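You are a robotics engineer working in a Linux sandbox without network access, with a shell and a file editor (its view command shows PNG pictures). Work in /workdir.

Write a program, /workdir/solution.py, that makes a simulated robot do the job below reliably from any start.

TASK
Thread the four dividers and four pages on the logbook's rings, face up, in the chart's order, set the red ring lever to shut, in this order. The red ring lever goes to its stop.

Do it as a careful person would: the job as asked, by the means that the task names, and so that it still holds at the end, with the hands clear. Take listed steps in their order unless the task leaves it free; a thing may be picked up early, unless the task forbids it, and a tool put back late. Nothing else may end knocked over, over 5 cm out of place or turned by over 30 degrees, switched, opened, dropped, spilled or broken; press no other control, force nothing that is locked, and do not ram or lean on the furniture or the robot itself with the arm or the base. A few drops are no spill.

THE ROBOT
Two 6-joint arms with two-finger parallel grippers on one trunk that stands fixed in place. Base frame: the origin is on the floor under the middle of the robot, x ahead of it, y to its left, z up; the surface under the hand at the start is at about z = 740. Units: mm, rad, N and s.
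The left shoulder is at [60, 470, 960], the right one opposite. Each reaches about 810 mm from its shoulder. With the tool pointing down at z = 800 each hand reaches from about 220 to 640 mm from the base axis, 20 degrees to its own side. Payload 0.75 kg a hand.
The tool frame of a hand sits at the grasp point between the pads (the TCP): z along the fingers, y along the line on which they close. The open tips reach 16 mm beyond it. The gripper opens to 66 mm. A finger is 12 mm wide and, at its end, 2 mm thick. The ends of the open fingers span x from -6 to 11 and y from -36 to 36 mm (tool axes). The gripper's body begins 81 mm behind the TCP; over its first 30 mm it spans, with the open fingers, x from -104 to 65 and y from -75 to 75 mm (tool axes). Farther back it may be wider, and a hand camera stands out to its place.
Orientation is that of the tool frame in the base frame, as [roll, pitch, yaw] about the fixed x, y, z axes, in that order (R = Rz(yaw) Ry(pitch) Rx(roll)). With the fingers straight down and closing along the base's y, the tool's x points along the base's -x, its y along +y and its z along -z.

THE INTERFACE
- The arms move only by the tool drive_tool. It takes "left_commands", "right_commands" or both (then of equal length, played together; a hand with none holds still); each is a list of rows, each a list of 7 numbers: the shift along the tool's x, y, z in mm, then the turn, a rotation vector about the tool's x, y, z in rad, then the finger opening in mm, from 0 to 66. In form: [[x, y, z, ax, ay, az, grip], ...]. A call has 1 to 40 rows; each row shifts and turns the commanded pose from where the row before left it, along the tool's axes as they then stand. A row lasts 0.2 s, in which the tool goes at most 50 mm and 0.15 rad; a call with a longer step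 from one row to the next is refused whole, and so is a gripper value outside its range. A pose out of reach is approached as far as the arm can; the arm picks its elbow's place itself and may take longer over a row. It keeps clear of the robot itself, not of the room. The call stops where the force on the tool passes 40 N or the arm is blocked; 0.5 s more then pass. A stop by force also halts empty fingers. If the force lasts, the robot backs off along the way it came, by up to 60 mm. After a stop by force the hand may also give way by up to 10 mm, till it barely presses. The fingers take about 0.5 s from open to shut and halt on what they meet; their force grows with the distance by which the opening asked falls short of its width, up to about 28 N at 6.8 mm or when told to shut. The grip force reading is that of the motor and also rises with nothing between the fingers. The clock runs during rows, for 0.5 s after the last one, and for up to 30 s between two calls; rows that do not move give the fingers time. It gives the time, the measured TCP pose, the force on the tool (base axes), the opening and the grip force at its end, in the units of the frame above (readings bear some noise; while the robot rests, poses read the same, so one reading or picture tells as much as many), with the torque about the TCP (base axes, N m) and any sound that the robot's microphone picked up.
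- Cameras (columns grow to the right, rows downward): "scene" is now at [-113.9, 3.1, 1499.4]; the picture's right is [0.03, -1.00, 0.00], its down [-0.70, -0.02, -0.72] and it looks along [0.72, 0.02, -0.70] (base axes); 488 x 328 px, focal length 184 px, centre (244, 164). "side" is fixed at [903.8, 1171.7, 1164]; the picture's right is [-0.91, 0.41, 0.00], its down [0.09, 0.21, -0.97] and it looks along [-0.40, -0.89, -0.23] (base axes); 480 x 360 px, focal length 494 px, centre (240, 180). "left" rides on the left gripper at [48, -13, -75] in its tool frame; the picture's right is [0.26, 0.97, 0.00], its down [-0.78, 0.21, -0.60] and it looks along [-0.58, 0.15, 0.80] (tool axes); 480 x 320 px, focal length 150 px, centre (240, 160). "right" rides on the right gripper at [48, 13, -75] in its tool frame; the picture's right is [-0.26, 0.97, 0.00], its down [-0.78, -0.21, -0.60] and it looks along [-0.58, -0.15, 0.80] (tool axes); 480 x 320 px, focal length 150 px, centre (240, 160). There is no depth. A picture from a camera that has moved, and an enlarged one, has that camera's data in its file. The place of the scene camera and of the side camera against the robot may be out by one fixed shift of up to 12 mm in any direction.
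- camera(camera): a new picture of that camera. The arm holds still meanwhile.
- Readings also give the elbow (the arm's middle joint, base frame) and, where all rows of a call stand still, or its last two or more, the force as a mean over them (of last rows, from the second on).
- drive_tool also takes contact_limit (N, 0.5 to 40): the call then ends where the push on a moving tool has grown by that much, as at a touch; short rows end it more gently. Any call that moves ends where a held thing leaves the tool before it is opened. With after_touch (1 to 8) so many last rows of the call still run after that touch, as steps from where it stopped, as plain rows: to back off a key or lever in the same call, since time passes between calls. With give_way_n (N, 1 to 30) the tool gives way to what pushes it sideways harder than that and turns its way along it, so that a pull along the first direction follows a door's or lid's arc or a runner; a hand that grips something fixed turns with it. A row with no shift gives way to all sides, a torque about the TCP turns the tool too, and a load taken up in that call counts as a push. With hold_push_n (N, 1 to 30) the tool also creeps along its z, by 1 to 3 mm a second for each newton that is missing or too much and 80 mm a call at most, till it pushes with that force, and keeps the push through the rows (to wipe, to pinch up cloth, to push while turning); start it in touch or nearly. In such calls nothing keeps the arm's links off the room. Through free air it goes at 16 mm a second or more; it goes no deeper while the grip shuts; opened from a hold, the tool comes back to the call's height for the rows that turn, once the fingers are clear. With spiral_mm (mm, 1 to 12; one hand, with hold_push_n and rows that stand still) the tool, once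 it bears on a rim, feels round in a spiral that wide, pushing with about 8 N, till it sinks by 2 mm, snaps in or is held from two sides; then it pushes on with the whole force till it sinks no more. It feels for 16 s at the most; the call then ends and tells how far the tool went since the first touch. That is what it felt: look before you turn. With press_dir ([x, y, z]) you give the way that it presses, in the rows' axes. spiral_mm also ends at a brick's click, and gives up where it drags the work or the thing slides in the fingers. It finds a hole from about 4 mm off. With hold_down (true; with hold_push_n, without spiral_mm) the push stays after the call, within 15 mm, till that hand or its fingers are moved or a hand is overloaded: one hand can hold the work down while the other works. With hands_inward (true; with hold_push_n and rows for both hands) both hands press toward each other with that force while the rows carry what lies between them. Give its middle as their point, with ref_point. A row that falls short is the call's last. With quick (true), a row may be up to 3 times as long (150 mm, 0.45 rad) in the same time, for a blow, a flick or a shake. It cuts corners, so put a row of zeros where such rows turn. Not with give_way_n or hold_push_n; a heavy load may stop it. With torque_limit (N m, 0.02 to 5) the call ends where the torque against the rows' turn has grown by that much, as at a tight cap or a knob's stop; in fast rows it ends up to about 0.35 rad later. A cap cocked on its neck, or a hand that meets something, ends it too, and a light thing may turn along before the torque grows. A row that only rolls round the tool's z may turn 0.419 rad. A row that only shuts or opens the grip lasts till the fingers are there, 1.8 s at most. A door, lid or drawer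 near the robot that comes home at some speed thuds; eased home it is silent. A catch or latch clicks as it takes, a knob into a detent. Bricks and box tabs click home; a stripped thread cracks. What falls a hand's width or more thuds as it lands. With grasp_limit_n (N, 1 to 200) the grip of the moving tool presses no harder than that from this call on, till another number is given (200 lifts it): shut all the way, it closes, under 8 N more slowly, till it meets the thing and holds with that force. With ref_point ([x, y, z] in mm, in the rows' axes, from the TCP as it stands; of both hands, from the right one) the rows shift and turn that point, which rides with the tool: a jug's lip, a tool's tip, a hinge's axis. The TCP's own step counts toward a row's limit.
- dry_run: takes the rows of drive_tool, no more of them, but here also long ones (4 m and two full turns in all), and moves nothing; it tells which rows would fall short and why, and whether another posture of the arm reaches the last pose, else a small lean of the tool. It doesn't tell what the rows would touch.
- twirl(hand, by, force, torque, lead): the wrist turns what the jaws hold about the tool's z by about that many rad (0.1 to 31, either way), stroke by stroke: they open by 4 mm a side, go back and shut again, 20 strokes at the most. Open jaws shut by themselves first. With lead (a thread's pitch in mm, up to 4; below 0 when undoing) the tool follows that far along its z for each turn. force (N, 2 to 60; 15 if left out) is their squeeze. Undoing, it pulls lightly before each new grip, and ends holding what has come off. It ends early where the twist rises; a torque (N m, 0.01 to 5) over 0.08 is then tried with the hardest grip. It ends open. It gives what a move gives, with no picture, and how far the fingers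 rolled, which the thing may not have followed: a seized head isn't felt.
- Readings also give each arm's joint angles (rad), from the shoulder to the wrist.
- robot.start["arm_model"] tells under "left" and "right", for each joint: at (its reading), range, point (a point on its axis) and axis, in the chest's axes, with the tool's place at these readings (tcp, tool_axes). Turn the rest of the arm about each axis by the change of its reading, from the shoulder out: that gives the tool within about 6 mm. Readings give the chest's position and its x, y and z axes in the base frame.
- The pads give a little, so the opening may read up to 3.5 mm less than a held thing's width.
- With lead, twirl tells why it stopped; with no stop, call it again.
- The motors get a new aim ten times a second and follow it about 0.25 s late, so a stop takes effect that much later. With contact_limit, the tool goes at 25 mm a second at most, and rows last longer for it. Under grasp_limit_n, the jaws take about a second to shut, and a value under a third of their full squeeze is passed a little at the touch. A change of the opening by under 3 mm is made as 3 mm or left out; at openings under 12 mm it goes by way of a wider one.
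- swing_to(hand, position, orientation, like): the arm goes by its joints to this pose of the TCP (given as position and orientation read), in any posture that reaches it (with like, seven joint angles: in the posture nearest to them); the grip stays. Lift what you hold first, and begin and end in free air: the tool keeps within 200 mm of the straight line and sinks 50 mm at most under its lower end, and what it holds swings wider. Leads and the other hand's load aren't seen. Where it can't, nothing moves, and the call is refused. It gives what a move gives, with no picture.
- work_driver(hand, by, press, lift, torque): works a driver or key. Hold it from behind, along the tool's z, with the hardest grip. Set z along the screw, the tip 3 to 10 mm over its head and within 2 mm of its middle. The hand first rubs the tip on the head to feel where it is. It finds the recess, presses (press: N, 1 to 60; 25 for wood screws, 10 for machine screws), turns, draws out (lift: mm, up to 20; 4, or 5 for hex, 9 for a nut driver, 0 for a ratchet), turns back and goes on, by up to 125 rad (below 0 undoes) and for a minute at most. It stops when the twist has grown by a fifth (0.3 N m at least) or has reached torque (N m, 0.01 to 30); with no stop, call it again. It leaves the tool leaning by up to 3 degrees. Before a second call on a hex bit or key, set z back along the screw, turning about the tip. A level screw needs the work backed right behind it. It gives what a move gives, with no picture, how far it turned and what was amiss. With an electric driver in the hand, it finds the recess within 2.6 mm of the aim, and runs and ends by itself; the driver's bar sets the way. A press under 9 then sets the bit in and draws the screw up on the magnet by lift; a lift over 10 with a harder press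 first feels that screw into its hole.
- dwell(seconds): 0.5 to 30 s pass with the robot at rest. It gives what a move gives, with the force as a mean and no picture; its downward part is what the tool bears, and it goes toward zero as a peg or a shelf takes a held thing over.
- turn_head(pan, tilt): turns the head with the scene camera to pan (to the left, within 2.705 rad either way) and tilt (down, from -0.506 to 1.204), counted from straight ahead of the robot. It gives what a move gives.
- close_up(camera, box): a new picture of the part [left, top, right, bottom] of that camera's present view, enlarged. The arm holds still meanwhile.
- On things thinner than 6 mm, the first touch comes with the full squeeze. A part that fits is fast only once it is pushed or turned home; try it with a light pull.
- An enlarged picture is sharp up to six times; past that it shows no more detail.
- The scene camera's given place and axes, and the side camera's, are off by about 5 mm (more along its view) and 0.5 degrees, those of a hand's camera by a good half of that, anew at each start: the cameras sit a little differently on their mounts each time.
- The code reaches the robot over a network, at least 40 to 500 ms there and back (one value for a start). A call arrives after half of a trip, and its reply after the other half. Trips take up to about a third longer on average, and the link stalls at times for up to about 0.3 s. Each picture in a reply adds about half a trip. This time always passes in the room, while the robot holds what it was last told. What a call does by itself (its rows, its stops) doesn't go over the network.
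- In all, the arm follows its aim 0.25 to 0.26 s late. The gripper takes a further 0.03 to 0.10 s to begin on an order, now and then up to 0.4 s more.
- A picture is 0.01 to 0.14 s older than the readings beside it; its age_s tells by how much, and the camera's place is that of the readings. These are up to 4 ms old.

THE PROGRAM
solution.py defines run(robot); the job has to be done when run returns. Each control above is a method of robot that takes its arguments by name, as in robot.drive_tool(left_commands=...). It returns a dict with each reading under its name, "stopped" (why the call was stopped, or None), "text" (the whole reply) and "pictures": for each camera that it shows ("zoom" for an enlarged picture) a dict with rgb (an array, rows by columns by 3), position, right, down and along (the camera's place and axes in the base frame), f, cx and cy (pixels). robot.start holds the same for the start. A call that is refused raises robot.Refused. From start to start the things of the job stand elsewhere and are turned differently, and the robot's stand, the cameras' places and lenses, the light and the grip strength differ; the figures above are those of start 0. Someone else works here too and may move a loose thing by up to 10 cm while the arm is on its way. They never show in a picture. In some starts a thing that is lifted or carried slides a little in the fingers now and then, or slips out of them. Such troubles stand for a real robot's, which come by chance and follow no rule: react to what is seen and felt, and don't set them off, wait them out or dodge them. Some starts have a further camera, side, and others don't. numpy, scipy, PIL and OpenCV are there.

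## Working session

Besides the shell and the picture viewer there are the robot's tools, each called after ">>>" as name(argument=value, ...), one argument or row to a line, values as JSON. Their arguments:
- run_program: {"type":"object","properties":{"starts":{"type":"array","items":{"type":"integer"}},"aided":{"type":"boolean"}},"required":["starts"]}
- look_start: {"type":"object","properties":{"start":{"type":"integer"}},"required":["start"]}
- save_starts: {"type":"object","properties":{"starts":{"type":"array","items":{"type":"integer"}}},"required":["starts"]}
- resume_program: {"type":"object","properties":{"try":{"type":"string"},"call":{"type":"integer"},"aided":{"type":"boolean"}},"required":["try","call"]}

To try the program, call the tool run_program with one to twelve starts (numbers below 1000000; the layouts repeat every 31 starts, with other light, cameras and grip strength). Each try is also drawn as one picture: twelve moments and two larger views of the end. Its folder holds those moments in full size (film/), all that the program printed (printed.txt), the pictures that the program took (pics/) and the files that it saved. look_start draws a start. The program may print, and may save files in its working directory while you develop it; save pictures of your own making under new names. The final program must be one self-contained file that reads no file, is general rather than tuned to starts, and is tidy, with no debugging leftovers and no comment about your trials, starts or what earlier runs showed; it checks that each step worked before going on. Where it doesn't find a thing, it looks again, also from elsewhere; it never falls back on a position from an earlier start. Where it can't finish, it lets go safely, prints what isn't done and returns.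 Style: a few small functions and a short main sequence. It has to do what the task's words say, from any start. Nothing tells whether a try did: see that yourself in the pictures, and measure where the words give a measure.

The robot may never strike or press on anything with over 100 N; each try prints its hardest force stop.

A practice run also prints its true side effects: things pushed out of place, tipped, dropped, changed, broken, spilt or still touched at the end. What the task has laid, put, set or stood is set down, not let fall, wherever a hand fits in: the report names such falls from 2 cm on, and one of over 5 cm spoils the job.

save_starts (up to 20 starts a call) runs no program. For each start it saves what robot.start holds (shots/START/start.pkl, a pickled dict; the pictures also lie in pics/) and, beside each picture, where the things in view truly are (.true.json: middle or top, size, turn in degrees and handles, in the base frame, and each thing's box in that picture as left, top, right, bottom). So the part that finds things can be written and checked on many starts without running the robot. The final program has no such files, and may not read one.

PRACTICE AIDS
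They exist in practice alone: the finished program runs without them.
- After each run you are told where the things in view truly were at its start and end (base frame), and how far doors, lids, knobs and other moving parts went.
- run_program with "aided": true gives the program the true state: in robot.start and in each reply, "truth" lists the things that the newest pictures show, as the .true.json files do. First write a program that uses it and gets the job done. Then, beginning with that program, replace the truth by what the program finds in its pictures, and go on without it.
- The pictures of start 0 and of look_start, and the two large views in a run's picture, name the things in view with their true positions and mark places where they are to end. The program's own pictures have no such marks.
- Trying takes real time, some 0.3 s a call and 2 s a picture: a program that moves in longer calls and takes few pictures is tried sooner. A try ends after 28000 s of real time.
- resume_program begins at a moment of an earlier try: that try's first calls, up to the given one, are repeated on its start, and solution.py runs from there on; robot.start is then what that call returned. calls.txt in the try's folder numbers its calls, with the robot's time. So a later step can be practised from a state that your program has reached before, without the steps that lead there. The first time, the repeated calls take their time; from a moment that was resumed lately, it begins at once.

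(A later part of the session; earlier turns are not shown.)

>>> run_program(
  starts=[1266,10342,31036,155109,2387,372013,620356,930022],
  aided=true,
)

```text
start 1266: the program ran to its end; ended at 1111 s after 595 calls; force stops 0; side effects: none; picture: runs/038_start1266/film.png
truly, at the start (base frame, mm): blue divider middle [554.0, 263.0, 786.0], turned -91.0 degrees; shut down page middle [380.0, -254.0, 762.0], its own corners [[294.0, -204.0, 761.0], [294.0, -312.0, 762.0], [465.0, -312.0, 762.0], [465.0, -204.0, 762.0]], 100% lying open; green divider middle [555.0, -408.0, 786.0], turned -85.0 degrees; cameras page middle [380.0, 436.0, 762.0], its own corners [[295.0, 486.0, 761.0], [295.0, 378.0, 761.0], [466.0, 378.0, 762.0], [466.0, 486.0, 762.0]], 100% lying open; yellow divider middle [541.0, 449.0, 786.0], turned -86.0 degrees; batteries page middle [380.0, -388.0, 762.0], its own corners [[294.0, -338.0, 761.0], [294.0, -446.0, 761.0], [465.0, -446.0, 762.0], [465.0, -338.0, 762.0]], 100% lying open; red divider middle [568.0, -250.0, 786.0], turned -90.0 degrees; start up page middle [380.0, 302.0, 762.0], its own corners [[295.0, 352.0, 761.0], [295.0, 244.0, 761.0], [466.0, 244.0, 762.0], [466.0, 352.0, 762.0]], 100% lying open; logbook binder middle [510.0, -69.0, 756.0], turned -107.0 degrees; red ring lever middle [445.0, 18.0, 751.0], turned to 45.0 degrees (shut 0.0, open 45.0); logbook ring bow middle [532.0, 5.0, 774.0], turned to 45.0 degrees (shut 0.0, open 45.0); logbook spine middle [540.0, 30.0, 741.0], turned to -0.0 degrees (shut 90.0, open 0.0); logbook front cover middle [570.0, 128.0, 741.0], turned to -0.0 degrees (shut 90.0, open 0.0)
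truly, at the end (base frame, mm): blue divider middle [511.0, -80.0, 744.0], turned -108.0 degrees; shut down page middle [513.0, -74.0, 745.0], its own corners [[447.0, 0.0, 745.0], [414.0, -103.0, 745.0], [577.0, -155.0, 745.0], [610.0, -52.0, 745.0]], 100% lying open; green divider middle [512.0, -80.0, 746.0], turned -107.0 degrees; cameras page middle [513.0, -74.0, 747.0], its own corners [[448.0, 1.0, 747.0], [413.0, -102.0, 747.0], [575.0, -156.0, 747.0], [610.0, -54.0, 745.0]], 100% lying open; yellow divider middle [513.0, -78.0, 748.0], turned -108.0 degrees; batteries page middle [512.0, -75.0, 749.0], its own corners [[448.0, 1.0, 749.0], [412.0, -101.0, 749.0], [573.0, -158.0, 749.0], [609.0, -56.0, 749.0]], 100% lying open; red divider middle [509.0, -78.0, 750.0], turned -109.0 degrees; start up page middle [512.0, -75.0, 751.0], its own corners [[448.0, 0.0, 751.0], [412.0, -102.0, 750.0], [574.0, -158.0, 750.0], [609.0, -56.0, 751.0]], 100% lying open; logbook binder middle [515.0, -68.0, 756.0], turned -107.0 degrees; red ring lever middle [460.0, 17.0, 761.0], turned to -0.0 degrees (shut 0.0, open 45.0)
truly, parts that move: red ring lever turns from 0 (shut) to 45 (open) degrees: 45 at the start, -0 to 45 on the way, -0 at the end; logbook ring bow turns from 0 (shut) to 45 (open) degrees: 45 at the start, -0 to 45 on the way, -0 at the end; logbook spine turns from 90 (shut) to 0 (open) degrees: -0 at the start, -0.4 to 0.3 on the way, -0 at the end; logbook front cover turns from 90 (shut) to 0 (open) degrees: -0 at the start, -0 to 0.2 on the way, -0 at the end; hole punch lever turns from 0 (shut) to 16 (open) degrees: -0 at the start, -0 to -0 on the way, -0 at the end
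trying again, because a way is out of the right arm's reach 142
All eight sheets are on the rings, and the rings are shut.

start 10342: the program ran to its end; ended at 1008 s after 622 calls; force stops 0; side effects: none; picture: runs/038_start10342/film.png
truly, at the start (base frame, mm): blue divider middle [571.0, 294.0, 786.0], turned -91.0 degrees; shut down page middle [380.0, -254.0, 762.0], its own corners [[294.0, -204.0, 761.0], [294.0, -312.0, 762.0], [465.0, -312.0, 762.0], [465.0, -204.0, 762.0]], 100% lying open; green divider middle [559.0, -406.0, 786.0], turned -81.0 degrees; cameras page middle [380.0, 436.0, 762.0], its own corners [[295.0, 486.0, 761.0], [295.0, 378.0, 761.0], [466.0, 378.0, 762.0], [466.0, 486.0, 762.0]], 100% lying open; yellow divider middle [557.0, 447.0, 786.0], turned -85.0 degrees; batteries page middle [380.0, -388.0, 762.0], its own corners [[294.0, -338.0, 761.0], [294.0, -446.0, 761.0], [465.0, -446.0, 762.0], [465.0, -338.0, 762.0]], 100% lying open; red divider middle [553.0, -248.0, 786.0], turned -89.0 degrees; start up page middle [380.0, 302.0, 762.0], its own corners [[295.0, 352.0, 761.0], [295.0, 244.0, 761.0], [466.0, 244.0, 762.0], [466.0, 352.0, 762.0]], 100% lying open; logbook binder middle [492.0, -67.0, 756.0], turned -99.0 degrees; red ring lever middle [416.0, 9.0, 751.0], turned to 45.0 degrees (shut 0.0, open 45.0); logbook ring bow middle [504.0, 9.0, 774.0], turned to 45.0 degrees (shut 0.0, open 45.0); logbook spine middle [508.0, 34.0, 741.0], turned to -0.0 degrees (shut 90.0, open 0.0); logbook front cover middle [523.0, 136.0, 741.0], turned to -0.0 degrees (shut 90.0, open 0.0)
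truly, at the end (base frame, mm): blue divider middle [487.0, -77.0, 744.0], turned -101.0 degrees; shut down page middle [489.0, -73.0, 745.0], its own corners [[415.0, -8.0, 745.0], [395.0, -114.0, 745.0], [563.0, -146.0, 745.0], [583.0, -40.0, 745.0]], 100% lying open; green divider middle [491.0, -79.0, 746.0], turned -99.0 degrees; cameras page middle [489.0, -74.0, 747.0], its own corners [[413.0, -11.0, 747.0], [395.0, -117.0, 747.0], [564.0, -146.0, 747.0], [582.0, -39.0, 747.0]], 100% lying open; yellow divider middle [492.0, -76.0, 748.0], turned -98.0 degrees; batteries page middle [490.0, -74.0, 749.0], its own corners [[415.0, -9.0, 749.0], [395.0, -115.0, 749.0], [563.0, -146.0, 748.0], [583.0, -40.0, 749.0]], 100% lying open; red divider middle [489.0, -76.0, 750.0], turned -99.0 degrees; start up page middle [492.0, -74.0, 751.0], its own corners [[414.0, -12.0, 751.0], [399.0, -119.0, 750.0], [568.0, -143.0, 750.0], [583.0, -36.0, 751.0]], 100% lying open; logbook binder middle [492.0, -66.0, 756.0], turned -99.0 degrees; red ring lever middle [425.0, 10.0, 761.0], turned to -0.0 degrees (shut 0.0, open 45.0)
truly, parts that move: red ring lever turns from 0 (shut) to 45 (open) degrees: 45 at the start, -0 to 45 on the way, -0 at the end; logbook ring bow turns from 0 (shut) to 45 (open) degrees: 45 at the start, -0 to 45 on the way, -0 at the end; logbook spine turns from 90 (shut) to 0 (open) degrees: -0 at the start, -3 to -0 on the way, -0 at the end; logbook front cover turns from 90 (shut) to 0 (open) degrees: -0 at the start, -0 to 2.2 on the way, -0 at the end; hole punch lever turns from 0 (shut) to 16 (open) degrees: -0 at the start, -0 to -0 on the way, -0 at the end
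All eight sheets are on the rings, and the rings are shut.

start 31036: the program ran to its end; ended at 922 s after 599 calls; force stops 0; side effects: none; picture: runs/038_start31036/film.png
truly, at the start (base frame, mm): blue divider middle [561.0, 287.0, 786.0], turned -87.0 degrees; shut down page middle [380.0, -254.0, 762.0], its own corners [[294.0, -204.0, 761.0], [294.0, -312.0, 762.0], [465.0, -312.0, 762.0], [465.0, -204.0, 762.0]], 100% lying open; green divider middle [549.0, -389.0, 786.0], turned -91.0 degrees; cameras page middle [380.0, 436.0, 762.0], its own corners [[295.0, 486.0, 761.0], [295.0, 378.0, 761.0], [466.0, 378.0, 762.0], [466.0, 486.0, 762.0]], 100% lying open; yellow divider middle [558.0, 451.0, 786.0], turned -82.0 degrees; batteries page middle [380.0, -388.0, 762.0], its own corners [[294.0, -338.0, 761.0], [294.0, -446.0, 761.0], [465.0, -446.0, 762.0], [465.0, -338.0, 762.0]], 100% lying open; red divider middle [558.0, -235.0, 786.0], turned -88.0 degrees; start up page middle [380.0, 302.0, 762.0], its own corners [[295.0, 352.0, 761.0], [295.0, 244.0, 761.0], [466.0, 244.0, 762.0], [466.0, 352.0, 762.0]], 100% lying open; logbook binder middle [450.0, -63.0, 756.0], turned -97.0 degrees; red ring lever middle [371.0, 11.0, 751.0], turned to 45.0 degrees (shut 0.0, open 45.0); logbook ring bow middle [459.0, 14.0, 774.0], turned to 45.0 degrees (shut 0.0, open 45.0); logbook front cover middle [475.0, 141.0, 741.0], turned to -0.0 degrees (shut 90.0, open 0.0); logbook spine middle [462.0, 40.0, 741.0], turned to -0.0 degrees (shut 90.0, open 0.0)
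truly, at the end (base frame, mm): blue divider middle [453.0, -74.0, 744.0], turned -97.0 degrees; shut down page middle [451.0, -68.0, 745.0], its own corners [[373.0, -7.0, 745.0], [359.0, -115.0, 745.0], [529.0, -137.0, 745.0], [542.0, -29.0, 745.0]], 100% lying open; green divider middle [454.0, -74.0, 746.0], turned -96.0 degrees; cameras page middle [451.0, -69.0, 747.0], its own corners [[373.0, -8.0, 747.0], [359.0, -115.0, 747.0], [529.0, -137.0, 747.0], [542.0, -30.0, 747.0]], 100% lying open; yellow divider middle [452.0, -74.0, 748.0], turned -97.0 degrees; batteries page middle [450.0, -70.0, 749.0], its own corners [[372.0, -9.0, 749.0], [358.0, -116.0, 749.0], [528.0, -138.0, 749.0], [542.0, -31.0, 749.0]], 100% lying open; red divider middle [452.0, -75.0, 750.0], turned -97.0 degrees; start up page middle [453.0, -70.0, 751.0], its own corners [[373.0, -12.0, 751.0], [362.0, -120.0, 750.0], [532.0, -137.0, 750.0], [543.0, -29.0, 751.0]], 100% lying open; logbook binder middle [453.0, -61.0, 756.0], turned -97.0 degrees; red ring lever middle [383.0, 11.0, 761.0], turned to -0.0 degrees (shut 0.0, open 45.0)
truly, parts that move: red ring lever turns from 0 (shut) to 45 (open) degrees: 45 at the start, -0 to 45 on the way, -0 at the end; logbook ring bow turns from 0 (shut) to 45 (open) degrees: 45 at the start, -0 to 45 on the way, -0 at the end; logbook front cover turns from 90 (shut) to 0 (open) degrees: -0 at the start, -0 to 1 on the way, -0 at the end; logbook spine turns from 90 (shut) to 0 (open) degrees: -0 at the start, -1.3 to -0 on the way, -0 at the end; hole punch lever turns from 0 (shut) to 16 (open) degrees: -0 at the start, -0 to -0 on the way, -0 at the end
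All eight sheets are on the rings, and the rings are shut.

start 155109: the program ran to its end; ended at 976 s after 577 calls; force stops 0; side effects: none; picture: runs/038_start155109/film.png
truly, at the start (base frame, mm): blue divider middle [553.0, 269.0, 786.0], turned -97.0 degrees; shut down page middle [380.0, -254.0, 762.0], its own corners [[294.0, -204.0, 761.0], [294.0, -312.0, 762.0], [465.0, -312.0, 762.0], [465.0, -204.0, 762.0]], 100% lying open; green divider middle [547.0, -413.0, 786.0], turned -90.0 degrees; cameras page middle [380.0, 436.0, 762.0], its own corners [[295.0, 486.0, 761.0], [295.0, 378.0, 761.0], [466.0, 378.0, 762.0], [466.0, 486.0, 762.0]], 100% lying open; yellow divider middle [545.0, 444.0, 786.0], turned -85.0 degrees; batteries page middle [380.0, -388.0, 762.0], its own corners [[294.0, -338.0, 761.0], [294.0, -446.0, 761.0], [465.0, -446.0, 762.0], [465.0, -338.0, 762.0]], 100% lying open; red divider middle [568.0, -250.0, 786.0], turned -90.0 degrees; start up page middle [380.0, 302.0, 762.0], its own corners [[295.0, 352.0, 761.0], [295.0, 244.0, 761.0], [466.0, 244.0, 762.0], [466.0, 352.0, 762.0]], 100% lying open; logbook binder middle [516.0, -63.0, 756.0], turned -89.0 degrees; red ring lever middle [429.0, 0.0, 751.0], turned to 45.0 degrees (shut 0.0, open 45.0); logbook ring bow middle [515.0, 14.0, 774.0], turned to 45.0 degrees (shut 0.0, open 45.0); logbook front cover middle [514.0, 142.0, 741.0], turned to -0.0 degrees (shut 90.0, open 0.0); logbook spine middle [515.0, 40.0, 741.0], turned to -0.0 degrees (shut 90.0, open 0.0)
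truly, at the end (base frame, mm): blue divider middle [514.0, -75.0, 744.0], turned -91.0 degrees; shut down page middle [514.0, -71.0, 745.0], its own corners [[426.0, -25.0, 745.0], [431.0, -133.0, 745.0], [602.0, -125.0, 745.0], [597.0, -17.0, 745.0]], 100% lying open; green divider middle [512.0, -75.0, 746.0], turned -91.0 degrees; cameras page middle [511.0, -71.0, 747.0], its own corners [[427.0, -19.0, 747.0], [424.0, -127.0, 747.0], [595.0, -131.0, 747.0], [598.0, -23.0, 747.0]], 100% lying open; yellow divider middle [511.0, -74.0, 748.0], turned -91.0 degrees; batteries page middle [512.0, -71.0, 749.0], its own corners [[427.0, -19.0, 749.0], [425.0, -127.0, 749.0], [596.0, -130.0, 749.0], [598.0, -22.0, 749.0]], 100% lying open; red divider middle [511.0, -75.0, 750.0], turned -90.0 degrees; start up page middle [514.0, -71.0, 751.0], its own corners [[429.0, -21.0, 751.0], [428.0, -129.0, 750.0], [599.0, -129.0, 750.0], [600.0, -22.0, 751.0]], 100% lying open; logbook binder middle [513.0, -63.0, 756.0], turned -89.0 degrees; red ring lever middle [434.0, 0.0, 761.0], turned to -0.0 degrees (shut 0.0, open 45.0)
truly, parts that move: red ring lever turns from 0 (shut) to 45 (open) degrees: 45 at the start, -0 to 45 on the way, -0 at the end; logbook ring bow turns from 0 (shut) to 45 (open) degrees: 45 at the start, -0 to 45 on the way, -0 at the end; logbook front cover turns from 90 (shut) to 0 (open) degrees: -0 at the start, -0 to 1.9 on the way, -0 at the end; logbook spine turns from 90 (shut) to 0 (open) degrees: -0 at the start, -2.6 to -0 on the way, -0 at the end; hole punch lever turns from 0 (shut) to 16 (open) degrees: -0 at the start, -0 to -0 on the way, -0 at the end
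All eight sheets are on the rings, and the rings are shut.

start 2387: the program ran to its end; ended at 1136 s after 594 calls; force stops 0; side effects: none; picture: runs/038_start2387/film.png
truly, at the start (base frame, mm): blue divider middle [500.0, 218.0, 786.0], turned -88.0 degrees; shut down page middle [330.0, -304.0, 762.0], its own corners [[244.0, -254.0, 761.0], [244.0, -362.0, 762.0], [415.0, -362.0, 762.0], [415.0, -254.0, 762.0]], 100% lying open; green divider middle [505.0, -462.0, 786.0], turned -82.0 degrees; cameras page middle [330.0, 386.0, 762.0], its own corners [[245.0, 436.0, 761.0], [245.0, 328.0, 761.0], [416.0, 328.0, 762.0], [416.0, 436.0, 762.0]], 100% lying open; yellow divider middle [518.0, 390.0, 786.0], turned -90.0 degrees; batteries page middle [330.0, -438.0, 762.0], its own corners [[244.0, -388.0, 761.0], [244.0, -496.0, 761.0], [415.0, -496.0, 762.0], [415.0, -388.0, 762.0]], 100% lying open; red divider middle [506.0, -278.0, 786.0], turned -83.0 degrees; start up page middle [330.0, 252.0, 762.0], its own corners [[245.0, 302.0, 761.0], [245.0, 194.0, 761.0], [416.0, 194.0, 762.0], [416.0, 302.0, 762.0]], 100% lying open; logbook binder middle [457.0, -108.0, 756.0], turned -90.0 degrees; red ring lever middle [371.0, -43.0, 751.0], turned to 45.0 degrees (shut 0.0, open 45.0); logbook front cover middle [458.0, 98.0, 741.0], turned to -0.0 degrees (shut 90.0, open 0.0); logbook ring bow middle [457.0, -31.0, 774.0], turned to 45.0 degrees (shut 0.0, open 45.0); logbook spine middle [458.0, -5.0, 741.0], turned to -0.0 degrees (shut 90.0, open 0.0)
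truly, at the end (base frame, mm): blue divider middle [453.0, -118.0, 744.0], turned -91.0 degrees; shut down page middle [455.0, -114.0, 745.0], its own corners [[371.0, -63.0, 745.0], [368.0, -171.0, 745.0], [539.0, -174.0, 745.0], [541.0, -66.0, 745.0]], 100% lying open; green divider middle [455.0, -118.0, 746.0], turned -91.0 degrees; cameras page middle [455.0, -115.0, 747.0], its own corners [[370.0, -63.0, 747.0], [368.0, -171.0, 747.0], [539.0, -174.0, 747.0], [541.0, -66.0, 747.0]], 100% lying open; yellow divider middle [455.0, -118.0, 748.0], turned -91.0 degrees; batteries page middle [455.0, -115.0, 749.0], its own corners [[371.0, -63.0, 749.0], [369.0, -171.0, 749.0], [540.0, -174.0, 749.0], [542.0, -66.0, 749.0]], 100% lying open; red divider middle [457.0, -119.0, 750.0], turned -90.0 degrees; start up page middle [458.0, -113.0, 751.0], its own corners [[370.0, -68.0, 751.0], [375.0, -176.0, 750.0], [546.0, -167.0, 750.0], [540.0, -59.0, 751.0]], 100% lying open; logbook binder middle [456.0, -106.0, 756.0], turned -89.0 degrees; red ring lever middle [377.0, -43.0, 761.0], turned to -0.0 degrees (shut 0.0, open 45.0); box file middle [755.0, -550.0, 920.0], turned -90.0 degrees
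truly, parts that move: red ring lever turns from 0 (shut) to 45 (open) degrees: 45 at the start, -0 to 45 on the way, -0 at the end; logbook front cover turns from 90 (shut) to 0 (open) degrees: -0 at the start, -0 to 0.4 on the way, -0 at the end; logbook ring bow turns from 0 (shut) to 45 (open) degrees: 45 at the start, -0 to 45 on the way, -0 at the end; logbook spine turns from 90 (shut) to 0 (open) degrees: -0 at the start, -0.6 to -0 on the way, -0 at the end; hole punch lever turns from 0 (shut) to 16 (open) degrees: -0 at the start, -0 to -0 on the way, -0 at the end
All eight sheets are on the rings, and the rings are shut.

start 372013: the program ran to its end; ended at 1111 s after 623 calls; force stops 0; side effects: none; picture: runs/038_start372013/film.png
truly, at the start (base frame, mm): blue divider middle [568.0, 240.0, 786.0], turned -90.0 degrees; shut down page middle [380.0, -304.0, 762.0], its own corners [[294.0, -254.0, 761.0], [294.0, -362.0, 762.0], [465.0, -362.0, 762.0], [465.0, -254.0, 762.0]], 100% lying open; green divider middle [557.0, -461.0, 786.0], turned -86.0 degrees; cameras page middle [380.0, 386.0, 762.0], its own corners [[295.0, 436.0, 761.0], [295.0, 328.0, 761.0], [466.0, 328.0, 762.0], [466.0, 436.0, 762.0]], 100% lying open; yellow divider middle [549.0, 395.0, 786.0], turned -82.0 degrees; batteries page middle [380.0, -438.0, 762.0], its own corners [[294.0, -388.0, 761.0], [294.0, -496.0, 761.0], [465.0, -496.0, 762.0], [465.0, -388.0, 762.0]], 100% lying open; red divider middle [568.0, -300.0, 786.0], turned -90.0 degrees; start up page middle [380.0, 252.0, 762.0], its own corners [[295.0, 302.0, 761.0], [295.0, 194.0, 761.0], [466.0, 194.0, 762.0], [466.0, 302.0, 762.0]], 100% lying open; logbook binder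 middle [485.0, -135.0, 756.0], turned -89.0 degrees; red ring lever middle [397.0, -73.0, 751.0], turned to 45.0 degrees (shut 0.0, open 45.0); logbook front cover middle [480.0, 71.0, 741.0], turned to -0.0 degrees (shut 90.0, open 0.0); logbook ring bow middle [483.0, -58.0, 774.0], turned to 45.0 degrees (shut 0.0, open 45.0); logbook spine middle [482.0, -32.0, 741.0], turned to -0.0 degrees (shut 90.0, open 0.0)
truly, at the end (base frame, mm): blue divider middle [484.0, -147.0, 744.0], turned -88.0 degrees; shut down page middle [482.0, -142.0, 745.0], its own corners [[397.0, -91.0, 745.0], [396.0, -199.0, 745.0], [567.0, -201.0, 745.0], [568.0, -93.0, 745.0]], 100% lying open; green divider middle [485.0, -144.0, 746.0], turned -88.0 degrees; cameras page middle [482.0, -142.0, 747.0], its own corners [[397.0, -91.0, 747.0], [396.0, -199.0, 747.0], [567.0, -200.0, 747.0], [568.0, -92.0, 747.0]], 100% lying open; yellow divider middle [484.0, -145.0, 748.0], turned -89.0 degrees; batteries page middle [482.0, -142.0, 749.0], its own corners [[397.0, -91.0, 749.0], [397.0, -199.0, 749.0], [568.0, -200.0, 749.0], [568.0, -92.0, 749.0]], 100% lying open; red divider middle [482.0, -146.0, 750.0], turned -90.0 degrees; start up page middle [485.0, -140.0, 751.0], its own corners [[398.0, -94.0, 751.0], [403.0, -202.0, 750.0], [574.0, -194.0, 750.0], [568.0, -86.0, 751.0]], 100% lying open; logbook binder middle [484.0, -133.0, 756.0], turned -88.0 degrees; red ring lever middle [404.0, -72.0, 761.0], turned to -0.0 degrees (shut 0.0, open 45.0)
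truly, parts that move: red ring lever turns from 0 (shut) to 45 (open) degrees: 45 at the start, -0 to 45 on the way, -0 at the end; logbook front cover turns from 90 (shut) to 0 (open) degrees: -0 at the start, -0 to 0.9 on the way, -0 at the end; logbook ring bow turns from 0 (shut) to 45 (open) degrees: 45 at the start, -0 to 45 on the way, -0 at the end; logbook spine turns from 90 (shut) to 0 (open) degrees: -0 at the start, -1.3 to -0 on the way, -0 at the end; hole punch lever turns from 0 (shut) to 16 (open) degrees: -0 at the start, -0 to -0 on the way, -0 at the end
trying again, because the fingers do not get round its corner 444
All eight sheets are on the rings, and the rings are shut.

start 620356: the program ran to its end; ended at 919 s after 574 calls; force stops 0; side effects: none; picture: runs/038_start620356/film.png
truly, at the start (base frame, mm): blue divider middle [506.0, 236.0, 786.0], turned -88.0 degrees; shut down page middle [330.0, -304.0, 762.0], its own corners [[245.0, -254.0, 761.0], [244.0, -362.0, 762.0], [415.0, -362.0, 762.0], [415.0, -254.0, 762.0]], 100% lying open; green divider middle [519.0, -444.0, 786.0], turned -89.0 degrees; cameras page middle [330.0, 386.0, 762.0], its own corners [[245.0, 436.0, 761.0], [245.0, 328.0, 761.0], [415.0, 328.0, 762.0], [415.0, 436.0, 762.0]], 100% lying open; yellow divider middle [491.0, 409.0, 786.0], turned -81.0 degrees; batteries page middle [330.0, -438.0, 762.0], its own corners [[245.0, -388.0, 761.0], [245.0, -496.0, 761.0], [415.0, -496.0, 762.0], [415.0, -388.0, 762.0]], 100% lying open; red divider middle [518.0, -300.0, 786.0], turned -90.0 degrees; start up page middle [330.0, 252.0, 762.0], its own corners [[245.0, 302.0, 761.0], [245.0, 194.0, 761.0], [415.0, 194.0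, 762.0], [415.0, 302.0, 762.0]], 100% lying open; logbook binder middle [455.0, -124.0, 756.0], turned -93.0 degrees; red ring lever middle [371.0, -56.0, 751.0], turned to 45.0 degrees (shut 0.0, open 45.0); logbook ring bow middle [458.0, -47.0, 774.0], turned to 45.0 degrees (shut 0.0, open 45.0); logbook front cover middle [464.0, 81.0, 741.0], turned to -0.0 degrees (shut 90.0, open 0.0); logbook spine middle [459.0, -21.0, 741.0], turned to -0.0 degrees (shut 90.0, open 0.0); box file middle [755.0, -550.0, 920.0], turned -90.0 degrees; filing chart middle [737.0, -11.0, 873.0], turned -90.0 degrees
truly, at the end (base frame, mm): blue divider middle [458.0, -134.0, 744.0], turned -93.0 degrees; shut down page middle [455.0, -129.0, 745.0], its own corners [[374.0, -74.0, 745.0], [366.0, -181.0, 745.0], [537.0, -193.0, 745.0], [544.0, -85.0, 745.0]], 100% lying open; green divider middle [457.0, -134.0, 746.0], turned -92.0 degrees; cameras page middle [455.0, -130.0, 747.0], its own corners [[373.0, -75.0, 747.0], [367.0, -183.0, 747.0], [537.0, -192.0, 747.0], [544.0, -84.0, 747.0]], 100% lying open; yellow divider middle [457.0, -134.0, 748.0], turned -92.0 degrees; batteries page middle [456.0, -130.0, 749.0], its own corners [[373.0, -75.0, 749.0], [367.0, -183.0, 749.0], [538.0, -192.0, 749.0], [544.0, -85.0, 749.0]], 100% lying open; red divider middle [457.0, -134.0, 750.0], turned -92.0 degrees; start up page middle [459.0, -129.0, 751.0], its own corners [[374.0, -77.0, 751.0], [372.0, -185.0, 750.0], [543.0, -188.0, 750.0], [545.0, -80.0, 751.0]], 100% lying open; logbook binder middle [458.0, -121.0, 756.0], turned -92.0 degrees; red ring lever middle [382.0, -53.0, 761.0], turned to -0.0 degrees (shut 0.0, open 45.0); box file middle [755.0, -550.0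, 920.0], turned -90.0 degrees
truly, parts that move: red ring lever turns from 0 (shut) to 45 (open) degrees: 45 at the start, -0 to 45 on the way, -0 at the end; logbook ring bow turns from 0 (shut) to 45 (open) degrees: 45 at the start, -0 to 45 on the way, -0 at the end; logbook front cover turns from 90 (shut) to 0 (open) degrees: -0 at the start, -0 to 2 on the way, -0 at the end; logbook spine turns from 90 (shut) to 0 (open) degrees: -0 at the start, -3 to -0 on the way, -0 at the end; hole punch lever turns from 0 (shut) to 16 (open) degrees: -0 at the start, -0 to -0 on the way, -0 at the end
All eight sheets are on the rings, and the rings are shut.

start 930022: the program ran to its end; ended at 915 s after 579 calls; force stops 0; side effects: none; picture: runs/038_start930022/film.png
truly, at the start (base frame, mm): blue divider middle [565.0, 267.0, 786.0], turned -92.0 degrees; shut down page middle [380.0, -254.0, 762.0], its own corners [[294.0, -204.0, 761.0], [294.0, -312.0, 762.0], [465.0, -312.0, 762.0], [465.0, -204.0, 762.0]], 100% lying open; green divider middle [548.0, -413.0, 786.0], turned -88.0 degrees; cameras page middle [380.0, 436.0, 762.0], its own corners [[295.0, 486.0, 761.0], [295.0, 378.0, 761.0], [466.0, 378.0, 762.0], [466.0, 486.0, 762.0]], 100% lying open; yellow divider middle [549.0, 445.0, 786.0], turned -98.0 degrees; batteries page middle [380.0, -388.0, 762.0], its own corners [[294.0, -338.0, 761.0], [294.0, -446.0, 761.0], [465.0, -446.0, 762.0], [465.0, -338.0, 762.0]], 100% lying open; red divider middle [545.0, -245.0, 786.0], turned -92.0 degrees; start up page middle [380.0, 302.0, 762.0], its own corners [[295.0, 352.0, 761.0], [295.0, 244.0, 761.0], [466.0, 244.0, 762.0], [466.0, 352.0, 762.0]], 100%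 lying open; logbook binder middle [509.0, -64.0, 756.0], turned -85.0 degrees; red ring lever middle [418.0, -7.0, 751.0], turned to 45.0 degrees (shut 0.0, open 45.0); logbook front cover middle [493.0, 141.0, 741.0], turned to -0.0 degrees (shut 90.0, open 0.0); logbook ring bow middle [503.0, 13.0, 774.0], turned to 45.0 degrees (shut 0.0, open 45.0); logbook spine middle [501.0, 39.0, 741.0], turned to -0.0 degrees (shut 90.0, open 0.0)
truly, at the end (base frame, mm): blue divider middle [507.0, -75.0, 744.0], turned -86.0 degrees; shut down page middle [508.0, -69.0, 745.0], its own corners [[418.0, -28.0, 745.0], [428.0, -135.0, 745.0], [598.0, -119.0, 745.0], [588.0, -11.0, 745.0]], 100% lying open; green divider middle [507.0, -75.0, 746.0], turned -86.0 degrees; cameras page middle [508.0, -70.0, 747.0], its own corners [[418.0, -29.0, 747.0], [429.0, -136.0, 747.0], [599.0, -119.0, 747.0], [588.0, -11.0, 747.0]], 100% lying open; yellow divider middle [507.0, -76.0, 748.0], turned -85.0 degrees; batteries page middle [508.0, -70.0, 749.0], its own corners [[418.0, -30.0, 749.0], [430.0, -137.0, 749.0], [600.0, -117.0, 749.0], [587.0, -10.0, 749.0]], 100% lying open; red divider middle [509.0, -76.0, 750.0], turned -85.0 degrees; start up page middle [508.0, -70.0, 751.0], its own corners [[417.0, -29.0, 751.0], [429.0, -136.0, 750.0], [599.0, -119.0, 750.0], [588.0, -11.0, 751.0]], 100% lying open; logbook binder middle [507.0, -62.0, 756.0], turned -85.0 degrees; red ring lever middle [423.0, -5.0, 761.0], turned to -0.0 degrees (shut 0.0, open 45.0)
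truly, parts that move: red ring lever turns from 0 (shut) to 45 (open) degrees: 45 at the start, -0 to 45 on the way, -0 at the end; logbook front cover turns from 90 (shut) to 0 (open) degrees: -0 at the start, -0 to 0.7 on the way, -0 at the end; logbook ring bow turns from 0 (shut) to 45 (open) degrees: 45 at the start, -0 to 45 on the way, -0 at the end; logbook spine turns from 90 (shut) to 0 (open) degrees: -0 at the start, -1 to -0 on the way, -0 at the end; hole punch lever turns from 0 (shut) to 16 (open) degrees: -0 at the start, -0 to -0 on the way, -0 at the end
All eight sheets are on the rings, and the rings are shut.
```

```bash
cd /workdir && ls && ls dev src && wc -l src/*.py && cat dev/mk.sh && cat dev/e12.py
```

```text
__pycache__
cases
dev
old
pics
runs
shots
solution.py
src
start0
dev:
aims.py
dims.py
e1.py
e10.py
e11.py
e12.py
e13.py
e14.py
e15.py
e2.py
e3.py
e4.py
e5.py
e6.py
e7.py
e8.py
e9.py
fing.py
fixes.py
gaps.py
geo.py
grasp.py
handfit.py
harness.py
layp.py
lev.py
lib0.py
lib1.py
load.py
mk.sh
mont.py
moved.py
ov.py
p_grip.py
p_grip2.py
p_grip3.py
p_lay.py
p_lay2.py
p_lay3.py
p_lever.py
pile.py
plan.py
plot.py
replay.py
shapes.py
st_034_start47_581.py
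state.py
strokes.py
sub.py
t_cases.py
t_check.py
t_first.py
t_loc.py
t_loc2.py
t_shape.py
tl.sh
top.py
tr.py
ts.sh
v.py
vis0.py
widths.py

src:
a_base.py
b_arm.py
c_see.py
d_room.py
e_job.py
  249 src/a_base.py
  186 src/b_arm.py
  287 src/c_see.py
   38 src/d_room.py
  372 src/e_job.py
 1132 total
#!/bin/sh
# mk.sh experiment.py [extra line]
cd /workdir; cat src/[a-y]*.py dev/harness.py $1 > solution.py; echo "$2" >> solution.py; python3 -m py_compile solution.py
SNAP = False
def lever_snap(job, goal):
    r = job.left.robot; B = job.places[BINDER]
    r.camera(camera='right')
    if r.truth: debug('lever', put(inv(B) @ job.right.pose, TIP), job.right.force, r.truth['red ring lever'].get('now'), r.truth['logbook binder']['centre'], r.truth['logbook binder']['yaw'])
exp = main_run
```

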